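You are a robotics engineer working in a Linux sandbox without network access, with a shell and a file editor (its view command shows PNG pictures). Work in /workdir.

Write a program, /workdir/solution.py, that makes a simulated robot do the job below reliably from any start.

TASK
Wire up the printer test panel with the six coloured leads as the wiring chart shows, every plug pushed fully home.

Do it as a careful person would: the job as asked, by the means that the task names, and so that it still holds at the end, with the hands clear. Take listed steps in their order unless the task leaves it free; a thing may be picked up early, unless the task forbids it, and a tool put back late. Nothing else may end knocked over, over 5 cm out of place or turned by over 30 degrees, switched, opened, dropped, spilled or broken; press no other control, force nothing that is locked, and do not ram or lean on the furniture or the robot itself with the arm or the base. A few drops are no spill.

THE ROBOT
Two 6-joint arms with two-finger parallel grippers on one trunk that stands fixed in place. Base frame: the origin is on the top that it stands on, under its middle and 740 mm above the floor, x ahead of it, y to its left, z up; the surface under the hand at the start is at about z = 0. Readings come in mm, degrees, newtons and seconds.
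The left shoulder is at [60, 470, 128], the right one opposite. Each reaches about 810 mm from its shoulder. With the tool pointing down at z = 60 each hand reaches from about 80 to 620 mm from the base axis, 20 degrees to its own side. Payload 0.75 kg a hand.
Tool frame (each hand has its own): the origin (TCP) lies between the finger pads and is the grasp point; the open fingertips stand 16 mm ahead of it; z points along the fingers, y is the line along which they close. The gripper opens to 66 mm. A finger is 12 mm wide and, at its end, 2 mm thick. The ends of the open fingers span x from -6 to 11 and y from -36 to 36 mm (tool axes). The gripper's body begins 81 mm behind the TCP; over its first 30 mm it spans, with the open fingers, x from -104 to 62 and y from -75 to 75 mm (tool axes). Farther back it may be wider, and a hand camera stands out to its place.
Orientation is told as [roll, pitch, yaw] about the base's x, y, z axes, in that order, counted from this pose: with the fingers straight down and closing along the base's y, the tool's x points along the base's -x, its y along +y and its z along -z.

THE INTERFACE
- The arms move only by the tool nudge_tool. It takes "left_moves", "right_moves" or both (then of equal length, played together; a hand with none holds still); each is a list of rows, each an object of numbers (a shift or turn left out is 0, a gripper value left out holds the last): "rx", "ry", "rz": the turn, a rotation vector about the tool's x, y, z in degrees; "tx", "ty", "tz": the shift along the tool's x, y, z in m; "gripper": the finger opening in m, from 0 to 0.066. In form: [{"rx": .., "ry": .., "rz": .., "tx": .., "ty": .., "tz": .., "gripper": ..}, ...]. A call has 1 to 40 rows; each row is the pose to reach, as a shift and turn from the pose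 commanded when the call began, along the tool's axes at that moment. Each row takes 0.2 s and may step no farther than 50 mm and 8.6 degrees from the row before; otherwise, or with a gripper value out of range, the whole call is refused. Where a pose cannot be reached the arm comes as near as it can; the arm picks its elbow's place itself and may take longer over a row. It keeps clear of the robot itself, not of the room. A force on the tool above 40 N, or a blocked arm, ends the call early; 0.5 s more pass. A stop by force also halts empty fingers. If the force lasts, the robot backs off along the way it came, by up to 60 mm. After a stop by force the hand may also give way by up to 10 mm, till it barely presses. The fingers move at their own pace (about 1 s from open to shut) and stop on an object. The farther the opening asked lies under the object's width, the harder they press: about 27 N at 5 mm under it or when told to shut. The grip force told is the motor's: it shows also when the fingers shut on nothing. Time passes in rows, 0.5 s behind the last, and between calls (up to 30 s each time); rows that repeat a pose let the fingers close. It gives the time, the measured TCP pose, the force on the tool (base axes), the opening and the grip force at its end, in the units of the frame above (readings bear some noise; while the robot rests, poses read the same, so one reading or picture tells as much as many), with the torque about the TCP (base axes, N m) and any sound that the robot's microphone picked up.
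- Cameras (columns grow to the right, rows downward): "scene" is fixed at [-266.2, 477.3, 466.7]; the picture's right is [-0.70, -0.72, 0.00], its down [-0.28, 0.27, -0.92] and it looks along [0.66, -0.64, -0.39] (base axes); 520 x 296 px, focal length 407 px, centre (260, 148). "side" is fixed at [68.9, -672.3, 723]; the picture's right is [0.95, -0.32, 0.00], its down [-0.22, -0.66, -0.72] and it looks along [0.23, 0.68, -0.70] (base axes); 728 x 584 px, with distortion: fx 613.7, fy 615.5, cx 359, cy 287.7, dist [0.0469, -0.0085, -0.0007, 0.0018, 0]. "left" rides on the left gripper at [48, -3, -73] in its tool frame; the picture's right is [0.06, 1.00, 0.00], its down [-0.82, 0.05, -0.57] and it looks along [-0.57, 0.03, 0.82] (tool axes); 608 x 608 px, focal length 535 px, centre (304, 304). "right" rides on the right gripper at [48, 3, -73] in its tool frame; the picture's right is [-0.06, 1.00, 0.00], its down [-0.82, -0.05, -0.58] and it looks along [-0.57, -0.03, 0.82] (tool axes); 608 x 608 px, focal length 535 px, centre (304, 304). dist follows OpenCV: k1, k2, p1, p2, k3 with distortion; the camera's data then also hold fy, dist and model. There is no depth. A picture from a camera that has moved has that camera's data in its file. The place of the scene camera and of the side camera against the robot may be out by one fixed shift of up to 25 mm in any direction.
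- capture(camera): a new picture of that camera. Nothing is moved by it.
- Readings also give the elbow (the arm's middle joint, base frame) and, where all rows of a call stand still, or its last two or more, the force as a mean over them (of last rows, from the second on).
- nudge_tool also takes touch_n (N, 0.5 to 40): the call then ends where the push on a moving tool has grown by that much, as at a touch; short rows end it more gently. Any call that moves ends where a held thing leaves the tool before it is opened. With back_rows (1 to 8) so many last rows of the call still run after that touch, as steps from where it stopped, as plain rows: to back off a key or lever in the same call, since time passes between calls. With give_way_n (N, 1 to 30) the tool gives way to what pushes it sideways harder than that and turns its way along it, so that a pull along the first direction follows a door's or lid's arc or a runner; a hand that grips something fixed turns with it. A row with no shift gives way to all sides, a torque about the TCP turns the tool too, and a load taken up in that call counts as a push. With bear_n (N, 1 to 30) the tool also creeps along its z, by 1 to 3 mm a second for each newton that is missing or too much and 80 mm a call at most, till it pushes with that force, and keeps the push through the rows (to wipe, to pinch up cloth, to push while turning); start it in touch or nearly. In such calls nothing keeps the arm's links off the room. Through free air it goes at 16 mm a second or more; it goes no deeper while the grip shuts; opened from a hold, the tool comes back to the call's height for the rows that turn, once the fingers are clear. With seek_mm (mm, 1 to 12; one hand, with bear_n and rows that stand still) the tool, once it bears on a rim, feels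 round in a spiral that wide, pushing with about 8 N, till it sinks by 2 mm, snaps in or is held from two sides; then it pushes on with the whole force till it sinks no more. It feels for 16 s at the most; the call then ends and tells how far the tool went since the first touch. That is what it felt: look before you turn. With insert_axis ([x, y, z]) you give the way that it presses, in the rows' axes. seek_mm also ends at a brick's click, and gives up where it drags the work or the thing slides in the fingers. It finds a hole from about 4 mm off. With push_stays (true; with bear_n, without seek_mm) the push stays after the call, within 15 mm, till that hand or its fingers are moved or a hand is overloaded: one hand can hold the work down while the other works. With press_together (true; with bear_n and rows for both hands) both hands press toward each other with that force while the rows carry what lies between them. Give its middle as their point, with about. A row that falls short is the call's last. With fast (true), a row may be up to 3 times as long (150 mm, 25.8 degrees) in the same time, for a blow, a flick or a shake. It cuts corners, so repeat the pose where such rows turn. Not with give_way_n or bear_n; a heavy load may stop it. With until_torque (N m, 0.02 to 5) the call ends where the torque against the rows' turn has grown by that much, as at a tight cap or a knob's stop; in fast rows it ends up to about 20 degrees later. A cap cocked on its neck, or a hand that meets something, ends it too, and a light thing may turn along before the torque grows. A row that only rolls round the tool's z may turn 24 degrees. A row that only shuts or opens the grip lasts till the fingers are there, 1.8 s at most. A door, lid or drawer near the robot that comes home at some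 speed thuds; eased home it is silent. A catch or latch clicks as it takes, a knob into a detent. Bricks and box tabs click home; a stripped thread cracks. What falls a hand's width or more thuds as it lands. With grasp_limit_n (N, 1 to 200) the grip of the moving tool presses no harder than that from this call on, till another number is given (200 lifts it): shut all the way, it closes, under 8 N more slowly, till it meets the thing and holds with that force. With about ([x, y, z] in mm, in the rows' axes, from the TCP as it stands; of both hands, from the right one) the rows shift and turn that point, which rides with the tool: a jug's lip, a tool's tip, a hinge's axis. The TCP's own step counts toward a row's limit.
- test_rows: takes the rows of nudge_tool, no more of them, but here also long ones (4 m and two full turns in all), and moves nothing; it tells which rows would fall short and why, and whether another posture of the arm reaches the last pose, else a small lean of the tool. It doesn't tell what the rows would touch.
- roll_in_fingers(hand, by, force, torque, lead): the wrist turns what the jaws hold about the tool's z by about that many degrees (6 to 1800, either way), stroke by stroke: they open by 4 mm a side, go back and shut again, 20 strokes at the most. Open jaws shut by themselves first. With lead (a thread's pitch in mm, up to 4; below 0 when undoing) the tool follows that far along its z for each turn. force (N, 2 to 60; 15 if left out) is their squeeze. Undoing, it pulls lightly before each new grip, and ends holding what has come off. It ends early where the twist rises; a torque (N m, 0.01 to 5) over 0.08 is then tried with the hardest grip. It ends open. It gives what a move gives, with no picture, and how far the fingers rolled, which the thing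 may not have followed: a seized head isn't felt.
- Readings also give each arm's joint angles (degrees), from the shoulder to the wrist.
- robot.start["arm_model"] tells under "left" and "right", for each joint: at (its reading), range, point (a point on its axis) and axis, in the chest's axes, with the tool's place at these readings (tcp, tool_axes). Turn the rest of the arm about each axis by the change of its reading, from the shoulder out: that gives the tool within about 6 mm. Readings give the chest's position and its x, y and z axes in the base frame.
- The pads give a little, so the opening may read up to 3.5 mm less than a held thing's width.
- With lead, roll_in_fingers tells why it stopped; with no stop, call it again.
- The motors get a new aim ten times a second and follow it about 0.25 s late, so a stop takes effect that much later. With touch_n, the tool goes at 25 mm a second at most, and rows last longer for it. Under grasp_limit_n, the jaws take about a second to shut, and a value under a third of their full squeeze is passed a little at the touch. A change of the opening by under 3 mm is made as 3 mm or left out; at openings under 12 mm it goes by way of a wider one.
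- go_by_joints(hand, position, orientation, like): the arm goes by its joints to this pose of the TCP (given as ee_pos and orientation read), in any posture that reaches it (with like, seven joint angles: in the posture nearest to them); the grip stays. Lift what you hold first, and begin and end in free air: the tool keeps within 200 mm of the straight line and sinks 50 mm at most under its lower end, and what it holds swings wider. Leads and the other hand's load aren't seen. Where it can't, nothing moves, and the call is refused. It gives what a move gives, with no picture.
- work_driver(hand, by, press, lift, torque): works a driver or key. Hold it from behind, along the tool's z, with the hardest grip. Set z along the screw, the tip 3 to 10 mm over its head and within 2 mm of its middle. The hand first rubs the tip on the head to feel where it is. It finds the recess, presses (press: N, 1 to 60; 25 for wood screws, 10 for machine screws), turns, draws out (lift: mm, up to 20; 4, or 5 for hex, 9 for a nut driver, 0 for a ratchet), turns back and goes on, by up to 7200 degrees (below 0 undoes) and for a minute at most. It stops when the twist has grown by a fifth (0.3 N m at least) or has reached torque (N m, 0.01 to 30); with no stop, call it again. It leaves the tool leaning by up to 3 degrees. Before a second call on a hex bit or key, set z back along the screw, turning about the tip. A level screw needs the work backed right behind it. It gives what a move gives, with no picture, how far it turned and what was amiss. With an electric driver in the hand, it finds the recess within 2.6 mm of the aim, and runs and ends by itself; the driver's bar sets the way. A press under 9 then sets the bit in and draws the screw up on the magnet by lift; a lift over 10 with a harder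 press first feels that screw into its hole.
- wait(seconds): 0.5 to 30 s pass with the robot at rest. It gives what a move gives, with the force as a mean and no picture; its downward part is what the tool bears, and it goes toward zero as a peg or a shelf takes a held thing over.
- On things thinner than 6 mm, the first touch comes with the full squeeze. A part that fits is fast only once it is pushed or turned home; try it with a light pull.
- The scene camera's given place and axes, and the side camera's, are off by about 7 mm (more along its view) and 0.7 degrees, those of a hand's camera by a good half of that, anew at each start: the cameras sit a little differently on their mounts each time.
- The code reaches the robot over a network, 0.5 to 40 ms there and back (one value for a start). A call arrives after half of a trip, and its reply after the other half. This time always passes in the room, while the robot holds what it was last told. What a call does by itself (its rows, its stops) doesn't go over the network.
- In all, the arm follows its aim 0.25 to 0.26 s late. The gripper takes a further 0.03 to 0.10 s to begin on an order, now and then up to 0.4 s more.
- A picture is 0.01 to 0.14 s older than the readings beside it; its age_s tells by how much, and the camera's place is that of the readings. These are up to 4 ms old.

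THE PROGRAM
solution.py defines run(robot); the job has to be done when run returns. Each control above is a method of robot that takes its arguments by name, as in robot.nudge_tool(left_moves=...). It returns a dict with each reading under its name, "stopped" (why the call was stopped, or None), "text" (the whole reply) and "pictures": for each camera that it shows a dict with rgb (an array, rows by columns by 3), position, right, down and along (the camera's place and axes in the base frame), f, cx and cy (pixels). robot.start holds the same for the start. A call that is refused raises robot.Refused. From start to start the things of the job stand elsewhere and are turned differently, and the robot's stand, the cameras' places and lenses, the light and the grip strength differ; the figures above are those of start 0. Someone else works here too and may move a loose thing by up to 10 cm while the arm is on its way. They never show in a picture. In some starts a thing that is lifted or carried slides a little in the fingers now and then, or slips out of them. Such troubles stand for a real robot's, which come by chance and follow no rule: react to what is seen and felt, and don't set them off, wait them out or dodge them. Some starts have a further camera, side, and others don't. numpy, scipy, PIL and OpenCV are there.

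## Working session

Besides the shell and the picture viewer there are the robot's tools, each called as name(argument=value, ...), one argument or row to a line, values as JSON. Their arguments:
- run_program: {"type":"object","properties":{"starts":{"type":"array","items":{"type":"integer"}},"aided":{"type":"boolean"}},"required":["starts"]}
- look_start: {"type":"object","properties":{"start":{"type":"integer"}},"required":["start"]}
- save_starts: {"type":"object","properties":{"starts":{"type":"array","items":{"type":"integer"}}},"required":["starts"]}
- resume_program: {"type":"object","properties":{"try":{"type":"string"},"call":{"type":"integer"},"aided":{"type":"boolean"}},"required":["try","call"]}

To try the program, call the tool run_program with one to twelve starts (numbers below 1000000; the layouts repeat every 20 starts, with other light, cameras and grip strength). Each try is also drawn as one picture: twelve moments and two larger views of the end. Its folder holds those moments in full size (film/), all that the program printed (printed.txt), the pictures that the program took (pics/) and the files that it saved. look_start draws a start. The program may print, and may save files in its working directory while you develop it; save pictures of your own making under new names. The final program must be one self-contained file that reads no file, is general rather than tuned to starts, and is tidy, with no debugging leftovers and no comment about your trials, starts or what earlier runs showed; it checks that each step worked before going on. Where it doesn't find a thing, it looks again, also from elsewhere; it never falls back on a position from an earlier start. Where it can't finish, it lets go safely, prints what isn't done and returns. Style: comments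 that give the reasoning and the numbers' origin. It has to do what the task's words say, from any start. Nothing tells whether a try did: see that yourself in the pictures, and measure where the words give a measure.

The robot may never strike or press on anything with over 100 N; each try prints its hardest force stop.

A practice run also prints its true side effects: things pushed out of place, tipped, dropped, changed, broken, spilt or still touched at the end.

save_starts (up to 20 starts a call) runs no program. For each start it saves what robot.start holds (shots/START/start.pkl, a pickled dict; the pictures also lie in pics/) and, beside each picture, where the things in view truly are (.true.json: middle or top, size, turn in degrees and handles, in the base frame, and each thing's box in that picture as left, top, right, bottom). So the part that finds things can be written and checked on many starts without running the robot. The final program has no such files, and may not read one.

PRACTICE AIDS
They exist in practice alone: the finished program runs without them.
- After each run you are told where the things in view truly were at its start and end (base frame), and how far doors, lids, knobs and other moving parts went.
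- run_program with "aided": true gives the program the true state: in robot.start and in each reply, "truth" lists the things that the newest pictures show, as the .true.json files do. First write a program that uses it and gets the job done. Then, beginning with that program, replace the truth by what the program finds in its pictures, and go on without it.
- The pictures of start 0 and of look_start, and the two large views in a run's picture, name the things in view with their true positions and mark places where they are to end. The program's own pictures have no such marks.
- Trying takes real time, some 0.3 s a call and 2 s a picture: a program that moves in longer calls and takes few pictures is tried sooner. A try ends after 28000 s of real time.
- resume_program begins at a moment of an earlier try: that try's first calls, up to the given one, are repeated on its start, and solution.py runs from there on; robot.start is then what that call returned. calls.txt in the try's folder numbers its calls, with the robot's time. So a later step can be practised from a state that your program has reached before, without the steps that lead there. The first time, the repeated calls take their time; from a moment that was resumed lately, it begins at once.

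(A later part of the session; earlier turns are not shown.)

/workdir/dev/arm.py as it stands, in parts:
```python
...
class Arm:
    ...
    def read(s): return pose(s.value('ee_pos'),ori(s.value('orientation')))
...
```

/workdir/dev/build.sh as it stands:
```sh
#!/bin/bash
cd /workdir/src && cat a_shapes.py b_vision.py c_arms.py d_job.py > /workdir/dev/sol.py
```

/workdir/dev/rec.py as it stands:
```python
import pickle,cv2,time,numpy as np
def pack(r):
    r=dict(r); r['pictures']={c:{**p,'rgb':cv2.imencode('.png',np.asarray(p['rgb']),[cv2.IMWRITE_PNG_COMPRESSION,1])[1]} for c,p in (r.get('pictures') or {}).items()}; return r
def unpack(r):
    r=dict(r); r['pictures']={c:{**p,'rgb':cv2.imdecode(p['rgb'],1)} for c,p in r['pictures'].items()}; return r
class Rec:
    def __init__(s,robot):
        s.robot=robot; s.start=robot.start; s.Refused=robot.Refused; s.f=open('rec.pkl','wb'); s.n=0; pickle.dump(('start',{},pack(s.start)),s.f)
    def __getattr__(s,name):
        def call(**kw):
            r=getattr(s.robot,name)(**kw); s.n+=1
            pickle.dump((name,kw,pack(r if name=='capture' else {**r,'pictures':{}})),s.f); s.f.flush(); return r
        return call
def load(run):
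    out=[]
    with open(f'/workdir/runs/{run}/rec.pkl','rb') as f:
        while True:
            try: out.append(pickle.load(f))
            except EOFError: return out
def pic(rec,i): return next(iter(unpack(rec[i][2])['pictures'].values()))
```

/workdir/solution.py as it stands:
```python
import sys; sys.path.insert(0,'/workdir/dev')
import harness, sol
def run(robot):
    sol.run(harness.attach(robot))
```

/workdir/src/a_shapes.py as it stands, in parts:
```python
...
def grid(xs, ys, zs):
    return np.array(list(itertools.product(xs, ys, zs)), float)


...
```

```bash
cd /workdir; cat src/d_job.py
```

```text
# ---------------------------------------------------------------------------------------- job

# The hand leans back over the cord: that keeps its body off the box, lets the camera see into the
# slot and adds reach. Beyond 35 degrees the camera would come too near the cords.
LEANS = (25, 35)
SPARE_REACH = 22  # with less, the elbow is within 30 degrees of straight
HOME = NOSE - 1.0  # a plug snaps home from about 5 mm deep, so a look tells the two apart
# The gripper's body and camera in the tool frame, where they come nearest to the work.
HAND = np.r_[grid((-104, 62), (-75, 75), (-81,)), grid((70,), (-25, 25), (-65,))]

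# The cords are stiff: wired at both ends, one stands in an arc and covers what lies under it. In
# this order of rows and ends no arc closes over a plug that is still to be taken.
ORDER = [BOX[1], DEVICES[1], BOX[0], BOX[2], DEVICES[0], DEVICES[2],
         BOX[4], DEVICES[4], BOX[5], BOX[3], DEVICES[5], DEVICES[3]]

Grip = namedtuple("Grip", "lean shift opening")


def grasp(lean, shift=0):
    """The tool in the frame of the plug that it takes. The fingertips (3.5, 0, 16 in the tool
    frame) hold it 2 mm behind its middle and stay 2 mm above the mat."""
    return pose(shift - 2, 0, -0.3, pitch=-lean) @ DOWN @ pose(-3.5, 0, -16)


def heading(plug):
    return np.degrees(np.arctan2(plug[1, 0], plug[0, 0]))


def level(plug):
    return pose(*plug[:3, 3], yaw=heading(plug))


def partner(socket):
    return (BOX if socket.on_device else DEVICES)[socket.row]


def note(*things):
    pass


def show(matrix):
    return np.r_[matrix[:3, 3], angles(matrix)].round(1)


class Job:
    def __init__(self, robot):
        self.rig = Rig(robot)
        self.leads = []   # by the chart's rows
        self.filled = []  # sockets with a plug in them
        self.loose = {}   # for each lead, where its loose plugs were last seen
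        self.places = grid(np.arange(-230, -20, 2), np.arange(-380, 380, 2), (3,))
        self.bare = np.zeros(len(self.places), np.float32)  # which of these were last seen bare
        self.parked = set()

    # Finding the way about

    def sight(self, arm, picture, share=0.6):
        """The panel's pose in the picture if it is about where it is expected, else None."""
        expected, slopes, noise = arm.expect_panel()
        cov = 2 * (slopes @ self.rig.cov @ slopes.T + noise)
        fit = fit_panel(picture, expected, cov, self.filled, 4)
        note("  sight", arm.side, fit.count, round(fit.share, 2), "surprise", round(arm.surprise(fit), 1))
        if fit.count < 20 or fit.share < share or arm.surprise(fit) > 8:
            return None
        arm.learn(fit)
        return fit.pose

    def must_sight(self, arm, picture, share=0.6):
        panel = self.sight(arm, picture, share)
        if panel is None:
            raise Setback("the panel is not seen where it was")
        return panel

    def search(self, arm):
        """Looks for the panel afresh. A row of like sockets also fits one place on, so the best
        fit has to stand out from those that lie elsewhere."""
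        picture = arm.look()
        fits = search_panel(picture, arm.expect_panel()[0], self.filled, 18)
        # Even such a fit gives the true tilt and heading, so a second search from it is sharper.
        fits += search_panel(picture, fits[0].pose, self.filled, 1)
        best = max(fits, key=merit)
        rivals = [merit(fit) for fit in fits if distance(best.pose, fit.pose) > 20]
        note("  search", arm.side, [round(max(merit(f), -999)) for f in fits], round(best.share, 2))
        if best.count < 70 or best.share < 0.7 or merit(best) < 1.15 * max(rivals, default=0):
            return None
        return best

    def lookout(self, arm, x, y):
        """A tool pose whose picture spans the mat round (x, y) and the sockets behind it. Where
        the arm is short of reach, the hand looks in from its own side."""
        back = np.clip(x - 88, -230, -140)
        for roll in (0, 8, 16, 24):
            tool = (pose(y=y, roll=-roll * arm.sign)
                    @ pose(back, 0, 175, pitch=11 + 0.15 * (back + 140)) @ DOWN)
            if arm.spare_reach(tool) > 40:
                break
        while arm.spare_reach(tool) < SPARE_REACH and tool[1, 3] * arm.sign < 400:
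            tool = pose(y=10 * arm.sign) @ tool
        return tool

    def park(self, arm):
        """Off to its own side, at least 280 from the robot's middle, with the panel in view."""
        if arm not in self.parked:
            out = max(240, 280 - arm.sign * self.rig.panel[1, 3])
            roll = min(np.degrees(np.arctan2(out - 180, 260)), 30)
            arm.move(pose(-140, out * arm.sign, 190, -roll * arm.sign, 10) @ DOWN, opening=66)
            self.parked.add(arm)

    def engage(self, arm):
        self.park(self.rig.other(arm))
        self.parked.discard(arm)

    def find_mount(self, arm):
        """Places the camera against the fingers, by the median of three fits of their outline."""
        fits = []
        for opening in (66, 45, 24, 56, 34, 16):
            arm.grip(opening)
            fits.append(fit_fingers(arm.capture(), inv(arm.mount), arm.reading("grip_width")))
            note("  mount", opening, round(fits[-1].share, 2), show(inv(fits[-1].pose)))
            if sum(fit.share > 0.7 for fit in fits) == 3:
                break
        errors = [untwist(inv(fit.pose @ arm.mount)) for fit in sorted(fits, key=merit)[-3:]]
        arm.mount = arm.mount @ twist(np.median(errors, 0))
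        arm.grip(66)

    def calibrate(self):
        """Learns the panel's pose and each arm's offsets from three views that have to agree."""
        def agrees(arm):
            self.engage(arm)
            views = 0
            for y in (230, 120, 10, 170, 60, 330):
                arm.move(self.lookout(arm, -60, y * arm.sign), opening=66)
                fit = self.search(arm)
                if fit and arm.surprise(fit) > 8:
                    return False
                if fit:
                    arm.learn(fit)
                    note(show(self.rig.panel), np.degrees(arm.offsets).round(2))
                    views += 1
                if views == 3:
                    return True
            return False

        for _ in range(3):
            self.rig.doubt_everything()
            if all(agrees(arm) for arm in self.rig.arms):
                self.parked.clear()
                return
        raise Setback("the panel is not found")

    def read_leads(self):
        for y, arm in itertools.product((30, 100), self.rig.arms[::-1]):
            self.engage(arm)
            tool = pose(-110, y * arm.sign, 190, pitch=-35) @ DOWN
            if arm.spare_reach(tool) < SPARE_REACH:
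                continue
            arm.move(tool, opening=66)
            colours = read_chart(arm.look())
            if colours:
                # A nose fits its slot with 0.6 to spare on each side.
                self.leads = [Lead(colour, CHANNELS[colour], half - 0.6)
                              for colour, half in zip(colours, HALF_SLOTS)]
                self.loose = {lead: [] for lead in self.leads}
                print("Chart:", ", ".join(f"{a} {b}" for a, b in zip(LABELS, colours)))
                return
        raise Setback("the chart cannot be read")

    def look_from_above(self, x, y):
        """The hand at work keeps the job of looking while it can do so without much of a slant."""
        def ease(arm):
            return arm.spare_reach(pose(x - 88, y, 175) @ DOWN) + 90 * (arm not in self.parked)

        arm = max(self.rig.arms, key=ease)
        self.engage(arm)
        arm.move(self.lookout(arm, x, y), opening=66)
        picture = arm.look()
        return picture, self.must_sight(arm, picture)

    def survey(self, x, y):
        """Looks at the mat round (x, y) and brings what is known of that part up to date."""
        picture, panel = self.look_from_above(x, y)
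        for socket in self.filled:
            picture.hide_body(panel @ plugged(socket), BODY)
        view = MatView(picture, panel)
        shown = picture.shows(panel, self.places)
        self.bare[shown] = 1 - picture.sample(view.anything, picture.project(panel, self.places[shown]))
        for lead, before in self.loose.items():
            if self.missing(lead):
                found = view.plugs(lead)
                self.loose[lead] = found + [
                    plug for plug in before if not picture.shows(panel @ plug, BODY).all()
                    and all(distance(plug, other) > 15 for other in found)]
        return view

    def missing(self, lead):
        row = self.leads.index(lead)
        return (BOX[row] not in self.filled) + (DEVICES[row] not in self.filled)

    def find_plug(self, socket):
        """The loose plug for the socket, and a view with that plug near its middle. Of two, the
        one that lies toward the socket's end of the lead is taken, so the cord makes no loop."""
        lead = self.leads[socket.row]
        side = np.sign(socket.y)
        sweep = [(x, side * y) for x, ys in ((-60, (80, 280, 180)), (-170, (180, 320, 40, -120)),
                                             (-60, (-80, -280))) for y in ys]
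        view, centre = None, None
        for _ in range(len(sweep) + 4):
            plugs = self.loose[lead]
            if plugs and (len(plugs) >= self.missing(lead) or not sweep):
                plug = max(plugs, key=lambda plug: plug[1, 3] * (socket.y - partner(socket).y))
                if view and norm(plug[:2, 3] - centre) < 50:
                    note("PLUG", socket.name, lead.colour, show(plug), len(plugs))
                    return view, plug
                centre = plug[:2, 3]
            elif sweep:
                centre = np.array(sweep.pop(0))
            else:
                break
            view = self.survey(*centre)
        raise Setback(f"no loose {lead.colour} plug is found")

    def clear_place(self, near, arms):
        """A bare spot on the mat for a plug, as near as can be, within reach of the given arms."""
        crowding = 1 - cv2.blur(self.bare.reshape(-1, 380), (25, 25)).ravel()
        cost = norm(self.places[:, :2] - near, axis=1) + 2000 * crowding
        for x, y, _ in self.places[np.argsort(cost)]:
            if -200 < x < -55 and abs(y) < 340 and all(
                    arm.spare_reach(pose(x, y, 45) @ grasp(LEANS[0])) > SPARE_REACH + 10 for arm in arms):
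                return pose(x, y, 5)
        raise Setback("there is no place to lay a plug")

    # Handling one plug

    def choose_grip(self, view, plug):
        """Shift and opening with which the fingers meet no cord, or None."""
        for opening, shift in itertools.product((30, 23), (0, -3, 3)):
            # What the fingers sweep, from the mat up to the height at which cords hang.
            across = np.arange(10, opening / 2 + 4, 1.5)
            swept = grid(np.arange(-10, 4.1, 2) + shift, np.r_[across, -across], (-3, 4, 11))
            clutter = view.clutter(apply(level(plug), swept), plug)
            note("  clutter", opening, shift, round(clutter, 3))
            if clutter < 0.02:
                return shift, opening
        return None

    def take(self, arm, lead, plug, grip):
        """Comes down on the plug, seeing it anew on the way, and shuts the fingers on it."""
        hold = grasp(grip.lean, grip.shift)
        self.engage(arm)
        for height, step in ((35, 30), (10, 7)):
            arm.move(pose(z=height) @ level(plug) @ hold, step=step, opening=grip.opening)
            picture = arm.look()
            self.sight(arm, picture)
            camera = arm.tool() @ arm.mount
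            fit = fit_plug(picture, lead, inv(camera) @ plug, spread((3, 3, 1.5), (4, 4, 6)), 4)
            plug = camera @ fit.pose
            note("  close", height, show(plug), fit.count, round(fit.share, 2), "tool", show(inv(level(plug)) @ arm.tool() @ inv(hold))[:3])
            if fit.share < 0.5:
                raise Setback(f"the {lead.colour} plug is not where it was")
        arm.move(level(plug) @ hold, step=4)
        note("  down", show(inv(level(plug)) @ arm.tool() @ inv(hold)))
        arm.lead, arm.held = lead, inv(arm.tool()) @ level(plug)
        arm.held[1, 3] = 0  # the fingers centre it
        arm.grip(0)
        self.inspect(arm)

    def inspect(self, arm, nose=True):
        """A picture in which the held plug is fitted anew, since it may slide, and then masked."""
        picture, prior = arm.look(), inv(arm.mount) @ arm.held
        fit = fit_plug(picture, arm.lead, prior, spread(0.5, 1.5), 1, nose, held=True)
        if fit.share < 0.85:
            wide = fit_plug(picture, arm.lead, prior, spread((3, 1, 3), (3, 10, 3)), 4, nose, held=True)
            fit = max(fit, wide, key=merit)
        note("  held", show(grasp(25) @ arm.mount @ fit.pose), fit.count, round(fit.share, 2), arm.reading("grip_width"))
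        if fit.share < 0.4 or arm.reading("grip_width") < 12:
            raise Setback(f"the {arm.lead.colour} plug is not in the fingers")
        arm.held = arm.mount @ fit.pose
        picture.hide_body(fit.pose, np.r_[BODY, nose_corners(arm.lead)])
        return picture

    def release(self, arm, opening=24):
        arm.relax()
        arm.grip(opening)
        arm.lead = arm.held = None
        arm.move(pose(-3, 0, 15) @ arm.tool(), pose(-10, 0, 40) @ arm.tool(), step=12)

    def carry(self, arm, goal):
        """Lifts the plug over the others and takes it to above the goal. A long way leads round
        by the front of the mat, so that the lead's other end is not dragged under a cord."""
        start = arm.tool() @ arm.held
        stops = [pose(z=max(0, 45 - start[2, 3])) @ start]
        if abs(goal[1, 3] - start[1, 3]) > 180 and self.missing(arm.lead) == 2:
            stops += [pose(-160, between(start, goal, share)[1, 3], 50) for share in (0.25, 0.85)]
        arm.move(stops[0] @ inv(arm.held), step=15)
        self.inspect(arm)
        arm.move(*[stop @ inv(arm.held) for stop in stops[1:] + [pose(z=48 - goal[2, 3]) @ goal]], step=20)

    def lay(self, arm, place):
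        lead = arm.lead
        self.carry(arm, place)
        self.inspect(arm)
        arm.move(pose(z=8) @ place @ inv(arm.held), step=12)
        arm.move(pose(z=0.5) @ place @ inv(arm.held), step=4)
        self.release(arm)
        self.loose[lead].append(place)

    def line_up(self, arm, socket, depth, rise):
        """Holds the plug before the socket and looks. What it gives turns a pose in the panel's
        frame into the one to ask of the arm, whose model is still a little off."""
        arm.move(pose(z=rise) @ plugged(socket, depth) @ inv(arm.held), step=7)
        panel = self.must_sight(arm, self.inspect(arm))
        fix = arm.tool() @ arm.mount @ panel
        note("LINE", self.tip(arm, socket, fix).round(1), "fix", show(fix @ mouth(socket)) - show(mouth(socket)))
        return fix

    def tip(self, arm, socket, fix):
        """Where the held plug's tip is against the socket's mouth, by the joints' readings."""
        return apply(inv(fix @ mouth(socket)) @ arm.tool() @ arm.held, (TIP, 0, 0))

    def enter(self, arm, socket, fix):
        """Brings the nose into the slot; close up, the plug hides it, so readings lead from here."""
        hold = inv(arm.held)
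        for depth in (-8, -4, -2, -1.5, -1):
            arm.move(fix @ plugged(socket, depth) @ hold, step=2)
            tip = self.tip(arm, socket, fix)
            note("  near", tip.round(1))
            if depth > -5 and np.abs(tip[1:]).max() < 0.7:
                break
        # The chamfer forgives 1.3 mm. A nose that meets the face is slid over it under a light push.
        lead_by = np.zeros(3)
        for force in (0, 3, 4, 4):
            arm.move(fix @ pose(*lead_by) @ plugged(socket, 3) @ hold, step=1.5, force=(force, 0, 0))
            self.inspect(arm, nose=False)
            tip = self.tip(arm, socket, fix)
            note("  touch", tip.round(1), arm.reading("ft_force"))
            if tip[0] > 0.8 and np.abs(tip[1:]).max() < 1.0 or tip[0] > 2.5:
                break
            lead_by[1:] -= np.clip(tip[1:], -1.5, 1.5)
        return hold

    def push_home(self, arm, socket, fix, hold):
        """Pushes harder step by step till the plug has snapped home, and firmly in any case."""
        depth = self.tip(arm, socket, fix)[0]
        for force in (7, 12, 17, 21, 25, 29, 33):
            arm.move(fix @ plugged(socket, min(depth + 1.5, NOSE)) @ hold, step=2, force=(force, 0, 0))
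            self.inspect(arm, nose=False)
            tip = self.tip(arm, socket, fix)
            depth, felt = tip[0], norm(arm.reading("ft_force"))
            note("  push", force, tip.round(1), arm.reading("ft_force"))
            if depth > HOME and force >= 17:
                break
            if felt > 34 or felt > 17 and depth < 1:  # the robot stops at 40; or it is on the face
                break
        self.rig.doubt_panel(1, 0.1)
        return depth

    def insert(self, arm, socket):
        self.carry(arm, plugged(socket, -32))
        # From close by, one socket looks like the next: the resting hand makes sure of the panel.
        other = self.rig.other(arm)
        self.must_sight(other, other.look(), 0.75)
        self.line_up(arm, socket, -25, 12)
        for lift in (0, 0.8, -0.8):  # height is what the camera gauges least well
            fix = self.line_up(arm, socket, -14, 0) @ pose(z=lift)
            if self.push_home(arm, socket, fix, self.enter(arm, socket, fix)) > 2:
                self.filled.append(socket)
                self.release(arm)
                return
            arm.relax()
        raise Setback(f"the plug does not enter {socket.name}")

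    def seat(self, socket, picture, panel):
        """How deep the plug in the socket sits, or None if there is none to be seen."""
        prior = panel @ plugged(socket, NOSE - 1.5)
        fit = fit_plug(picture, self.leads[socket.row], prior, spread((3, 0.3, 0.2), 1), 3.5, nose=False)
        depth = apply(inv(panel) @ fit.pose, (TIP, 0, 0))[0]
        note("SEATED", socket.name, round(depth, 1), fit.count, round(fit.share, 2))
        return depth if fit.share > 0.45 else None

    def wire(self, socket):
        """Takes the socket's plug and pushes it in, by way of the mat if no one hand can do both."""
        lead = self.leads[socket.row]
        for _ in range(3):
            view, plug = self.find_plug(socket)
            fingers = self.choose_grip(view, plug)
            if fingers is None:
                fingers = 0, 23
                note("COVERED")

            def spare(arm, lean, where):
                return min(arm.spare_reach(pose(z=z) @ where @ grasp(lean)) for z in (0, 40))

            def ease(choice):
                return min(spare(*choice, level(plug)), spare(*choice, plugged(socket)))

            choices = [max(((arm, lean) for arm in self.rig.arms), key=ease) for lean in LEANS]
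            note("  ease", [(c[0].side, c[1], round(ease(c))) for c in choices])
            direct = [choice for choice in choices if ease(choice) > SPARE_REACH]
            self.loose[lead] = [other for other in self.loose[lead] if other is not plug]
            if direct:
                arm, lean = direct[0]
                self.take(arm, lead, plug, Grip(lean, *fingers))
                self.insert(arm, socket)
                picture = arm.look()
                self.seat(socket, picture, self.must_sight(arm, picture))
                return
            arm = max(self.rig.arms, key=lambda arm: spare(arm, LEANS[0], level(plug)))
            middle = apply(inv(self.rig.panel), (260, 0, 0))[:2]
            self.survey(*middle)
            place = self.clear_place((-150, socket.y), self.rig.arms)
            note("FERRY", show(place))
            self.take(arm, lead, plug, Grip(LEANS[0], *fingers))
            self.lay(arm, place)
        raise Setback(f"the {lead.colour} plug cannot be brought to {socket.name}")

    def recover(self):
        """Gets the hands clear, finds the panel again if it has moved, and lays down what is held."""
        for arm in self.rig.arms:
            if arm not in self.parked and arm.tool()[2, 3] < 90:
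                if arm.lead and arm.reading("grip_width") > 8:
                    arm.move(pose(-15) @ arm.tool(), pose(-25, 0, 45) @ arm.tool(), step=8)
                else:
                    arm.lead = None
                    arm.move(pose(-5, 0, 50) @ arm.tool(), step=12, opening=max(24, arm.reading("grip_width")))
            arm.regain_aim()
        self.find_panel_again()
        for arm in self.rig.arms:
            if arm.lead:
                self.lay(arm, self.clear_place(apply(arm.tool(), (0, 0, 0))[:2], [arm]))

    def find_panel_again(self):
        arms = [arm for arm in self.rig.arms if not arm.lead]
        for arm in arms:
            self.park(arm)
            if self.sight(arm, arm.look(), 0.75) is not None:
                return
        self.rig.doubt_panel(80, 8)
        for y, arm in itertools.product((None, 130, 280), arms):
            if y:
                arm.move(self.lookout(arm, -60, y * arm.sign))
            fit = self.search(arm)
            if fit:
                arm.learn(fit)
                note("MOVED", show(self.rig.panel))
                break
        self.parked.clear()
        for arm in arms:
            self.park(arm)

    def check(self):
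        for y in (300, 180, 50, -50, -180, -300):
            picture, panel = self.look_from_above(-40, y)
            for socket in self.filled:
                if abs(socket.y - y) < 50:
                    self.seat(socket, picture, panel)

    def do(self):
        for arm in self.rig.arms:
            self.park(arm)
            self.find_mount(arm)
        self.calibrate()
        self.read_leads()
        for socket in ORDER:
            for _ in range(3):
                try:
                    if socket not in self.filled:
                        self.wire(socket)
                    break
                except Setback as setback:
                    print(f"{socket.name}: {setback}")
                    note("SETBACK", setback)
                    self.recover()
        self.check()
        for arm in self.rig.arms:
            self.park(arm)


def run(robot):
    Job(robot).do()
```

```bash
cd /workdir; cat dev/harness.py dev/replay.py dev/pics.py
```

```text
import sys,pickle,numpy as np,traceback
from rec import *
import sol
np.set_printoptions(precision=2,suppress=True,linewidth=220)
def attach(robot):
    r=Rec(robot); f=open('log.txt','w')
    def note(*a): print(r.n,*a,file=f,flush=True)
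    sol.note=note; return r
class Done(BaseException): pass
class Replay:
    class Refused(Exception): pass
    def __init__(s,run,upto=None):
        s.rec=load(run); s.start=unpack(s.rec[0][2]); s.n=0; s.upto=upto or len(s.rec)-1
    def __getattr__(s,name):
        def call(**kw):
            if s.n>=s.upto: raise Done()
            s.n+=1; nm,k,r=s.rec[s.n]
            if nm!=name: print('DIVERGED at',s.n,nm,name); raise Done()
            return unpack(r)
        return call

DRAWN={}
def spy(robot):
    """Records every outline fit, by call number, for drawing."""
    real=sol.fit_outline
    def fit(picture,outline,prior,cov,reach):
        f=real(picture,outline,prior,cov,reach); P,N,W=outline(f.pose); uv=picture.project(f.pose,P); k=picture.inside(uv) if len(P) else np.zeros(0,bool)
        good=np.zeros(len(P),bool)
        if k.any(): off,g=picture.edges(uv[k],N[k],W[k],2.5); good[k]=(abs(off)<1.2)&(g>3)
        DRAWN.setdefault(robot.n,[picture,[]])[1].append((uv,good)); return f
    sol.fit_outline=fit
def drawn(n,crop=None,z=2):
    picture,fits=DRAWN[n]; im=picture.rgb.clip(0,255).astype(np.uint8); im=cv2.resize(im,None,fx=z,fy=z,interpolation=cv2.INTER_CUBIC)
    for uv,good in fits:
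        for q,g in zip(uv,good):
            if abs(q).max()<2000: cv2.circle(im,(int((q[0]*z+(z-1)/2)*16),int((q[1]*z+(z-1)/2)*16)),22,(0,255,0) if g else (255,0,255),-1,cv2.LINE_AA,4)
    im=im[::-1,::-1]
    return im if crop is None else im[crop[1]*z:crop[3]*z,crop[0]*z:crop[2]*z]
# replay.py run calls [crop] : reruns solution.py on a recording and draws the fits at these calls
import sys,os,importlib.util; sys.path.insert(0,'/workdir/dev')
import harness,sol; from harness import *; from sheet import sheet
run=sys.argv[1]; ids=[int(x) for x in sys.argv[2].split(',')]; crop=tuple(map(int,sys.argv[3].split(','))) if len(sys.argv)>3 and sys.argv[3]!='-' else None
rp=Replay(run,max(ids)+1); spy(rp)
def attach(r):
    sol.note=lambda *a: print(rp.n,*a) if min(ids)<=rp.n<=max(ids) else None
    return r
harness.attach=attach
spec=importlib.util.spec_from_file_location('s',f'/workdir/runs/{run}/solution.py'); m=importlib.util.module_from_spec(spec); spec.loader.exec_module(m)
try: m.run(rp)
except Done: pass
ids=[i for i in ids if i in DRAWN]; ims=[drawn(i,crop) for i in ids]
cols=int(sys.argv[4]) if len(sys.argv)>4 else min(4,len(ids)); w=min(ims[0].shape[1],1800//cols)
sheet(ims,'/workdir/tmp/a.png',cols,(w,w*ims[0].shape[0]//ims[0].shape[1]),ids)
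import sys,re; sys.path.insert(0,'/workdir/dev')
from rec import *; from sheet import *
run=sys.argv[1]; r=load(run); what=sys.argv[2]; cols=int(sys.argv[3]) if len(sys.argv)>3 else 4; size=int(sys.argv[4]) if len(sys.argv)>4 else 400
caps=[i for i,x in enumerate(r) if x[0]=='capture']
if re.fullmatch(r'\d+-\d+',what): a,b=map(int,what.split('-')); ids=[i for i in caps if a<=i<=b]
elif re.fullmatch(r'[\d,]+',what): ids=[max(c for c in caps if c<=int(x)) for x in what.split(',')]
else: ids=sorted({max(c for c in caps if c<=int(l.split()[0])) for l in open(f'/workdir/runs/{run}/log.txt') if re.search(what,l)})
print(ids); sheet([pic(r,i)['rgb'][::-1,::-1] for i in ids],'/workdir/tmp/a.png',cols,size,ids)
```

```bash
cd /workdir; python3 - <<'E'
import re
p='src/d_job.py'; s=open(p).read()
s=s.replace("self.places = grid(np.arange(-230, -20, 2), np.arange(-380, 380, 2), (3,))","self.places = grid(np.arange(-230, -20, 2.5), np.arange(-380, 380, 2.5), (3,))")
s=s.replace("cv2.blur(self.bare.reshape(-1, 380), (25, 25))","cv2.blur(self.bare.reshape(-1, 304), (21, 21))")
open(p,'w').write(s)
E
bash dev/build.sh; rm -rf runs/*/pics; du -sh runs; cat dev/rec.py
```

```text
328M	runs
import pickle,cv2,time,numpy as np
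def pack(r):
    r=dict(r); r['pictures']={c:{**p,'rgb':cv2.imencode('.png',np.asarray(p['rgb']),[cv2.IMWRITE_PNG_COMPRESSION,1])[1]} for c,p in (r.get('pictures') or {}).items()}; return r
def unpack(r):
    r=dict(r); r['pictures']={c:{**p,'rgb':cv2.imdecode(p['rgb'],1)} for c,p in r['pictures'].items()}; return r
class Rec:
    def __init__(s,robot):
        s.robot=robot; s.start=robot.start; s.Refused=robot.Refused; s.f=open('rec.pkl','wb'); s.n=0; pickle.dump(('start',{},pack(s.start)),s.f)
    def __getattr__(s,name):
        def call(**kw):
            r=getattr(s.robot,name)(**kw); s.n+=1
            pickle.dump((name,kw,pack(r if name=='capture' else {**r,'pictures':{}})),s.f); s.f.flush(); return r
        return call
def load(run):
    out=[]
    with open(f'/workdir/runs/{run}/rec.pkl','rb') as f:
        while True:
            try: out.append(pickle.load(f))
            except EOFError: return out
def pic(rec,i): return next(iter(unpack(rec[i][2])['pictures'].values()))
```

run_program(
  starts=[4],
)

```text
start 4: the program crashed; ended at 388 s after 385 calls; force stops 0; side effects: wr orange lead a is still touched; picture: runs/008_start4/film.png
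truly, at the start (base frame, mm): red lead middle [266.0, 107.0, 15.0]; red lead plug middle [351.0, 135.0, 17.0], turned -90.0 degrees; red lead plug middle [351.0, 77.0, 17.0], turned -90.0 degrees; green lead middle [266.0, -18.0, 15.0]; green lead plug middle [351.0, 11.0, 17.0], turned -90.0 degrees; green lead plug middle [350.0, -47.0, 17.0], turned -90.0 degrees; blue lead middle [265.0, 230.0, 15.0]; blue lead plug middle [351.0, 259.0, 17.0], turned -90.0 degrees; blue lead plug middle [351.0, 201.0, 17.0], turned -90.0 degrees; yellow lead middle [266.0, -390.0, 15.0]; yellow lead plug middle [350.0, -361.0, 17.0], turned -90.0 degrees; yellow lead plug middle [350.0, -419.0, 17.0], turned -90.0 degrees; white lead middle [266.0, -142.0, 15.0]; white lead plug middle [350.0, -113.0, 17.0], turned -90.0 degrees; white lead plug middle [350.0, -171.0, 17.0], turned -90.0 degrees; orange lead middle [266.0, -266.0, 15.0]
truly, at the end (base frame, mm): red lead middle [354.0, 129.0, 26.0]; red lead plug middle [408.0, 255.0, 32.0], turned -88.0 degrees; red lead plug middle [408.0, 5.0, 32.0], turned -92.0 degrees; green lead middle [339.0, 73.0, 22.0]; green lead plug middle [408.0, 175.0, 32.0], turned -88.0 degrees; green lead plug middle [408.0, -29.0, 32.0], turned -93.0 degrees; blue lead middle [330.0, 16.0, 23.0]; blue lead plug middle [408.0, 95.0, 32.0], turned -89.0 degrees; blue lead plug middle [408.0, -63.0, 32.0], turned -91.0 degrees; yellow lead middle [272.0, -391.0, 15.0]; yellow lead plug middle [356.0, -361.0, 17.0], turned -90.0 degrees; yellow lead plug middle [356.0, -419.0, 17.0], turned -90.0 degrees; white lead middle [338.0, -225.0, 36.0]; white lead plug middle [408.0, -131.0, 32.0], turned -89.0 degrees; white lead plug middle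 [405.0, -334.0, 32.0], turned -95.0 degrees; orange lead middle [289.0, -219.0, 31.0]
Chart: X red, Y green, Z blue, E yellow, FAN white, STOP orange
device FAN: the panel is not seen where it was
control box STOP: the panel is not seen where it was
control box STOP: the orange plug is not in the fingers
Traceback (most recent call last):
  File "/workdir/dev/sol.py", line 1214, in do
    self.wire(socket)
    ~~~~~~~~~^^^^^^^^
  File "/workdir/dev/sol.py", line 1149, in wire
    self.take(arm, lead, plug, Grip(lean, *fingers))
    ~~~~~~~~~^^^^^^^^^^^^^^^^^^^^^^^^^^^^^^^^^^^^^^^
  File "/workdir/dev/sol.py", line 1012, in take
    self.inspect(arm)
    ~~~~~~~~~~~~^^^^^
  File "/workdir/dev/sol.py", line 1023, in inspect
    raise Setback(f"the {arm.lead.colour} plug is not in the fingers")
sol.Setback: the orange plug is not in the fingers

During handling of the above exception, another exception occurred:

Traceback (most recent call last):
  File "solution.py", line 4, in run
    sol.run(harness.attach(robot))
    ~~~~~~~^^^^^^^^^^^^^^^^^^^^^^^
  File "/workdir/dev/sol.py", line 1226, in run
    Job(robot).do()
    ~~~~~~~~~~~~~^^
  File "/workdir/dev/sol.py", line 1219, in do
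    self.recover()
    ~~~~~~~~~~~~^^
  File "/workdir/dev/sol.py", line 1176, in recover
    self.lay(arm, self.clear_place(apply(arm.tool(), (0, 0, 0))[:2], [arm]))
    ~~~~~~~~^^^^^^^^^^^^^^^^^^^^^^^^^^^^^^^^^^^^^^^^^^^^^^^^^^^^^^^^^^^^^^^^
  File "/workdir/dev/sol.py", line 1047, in lay
    self.carry(arm, place)
    ~~~~~~~~~~^^^^^^^^^^^^
  File "/workdir/dev/sol.py", line 1042, in carry
    self.inspect(arm)
    ~~~~~~~~~~~~^^^^^
  File "/workdir/dev/sol.py", line 1023, in inspect
    raise Setback(f"the {arm.lead.colour} plug is not in the fingers")
sol.Setback: the orange plug is not in the fingers
```

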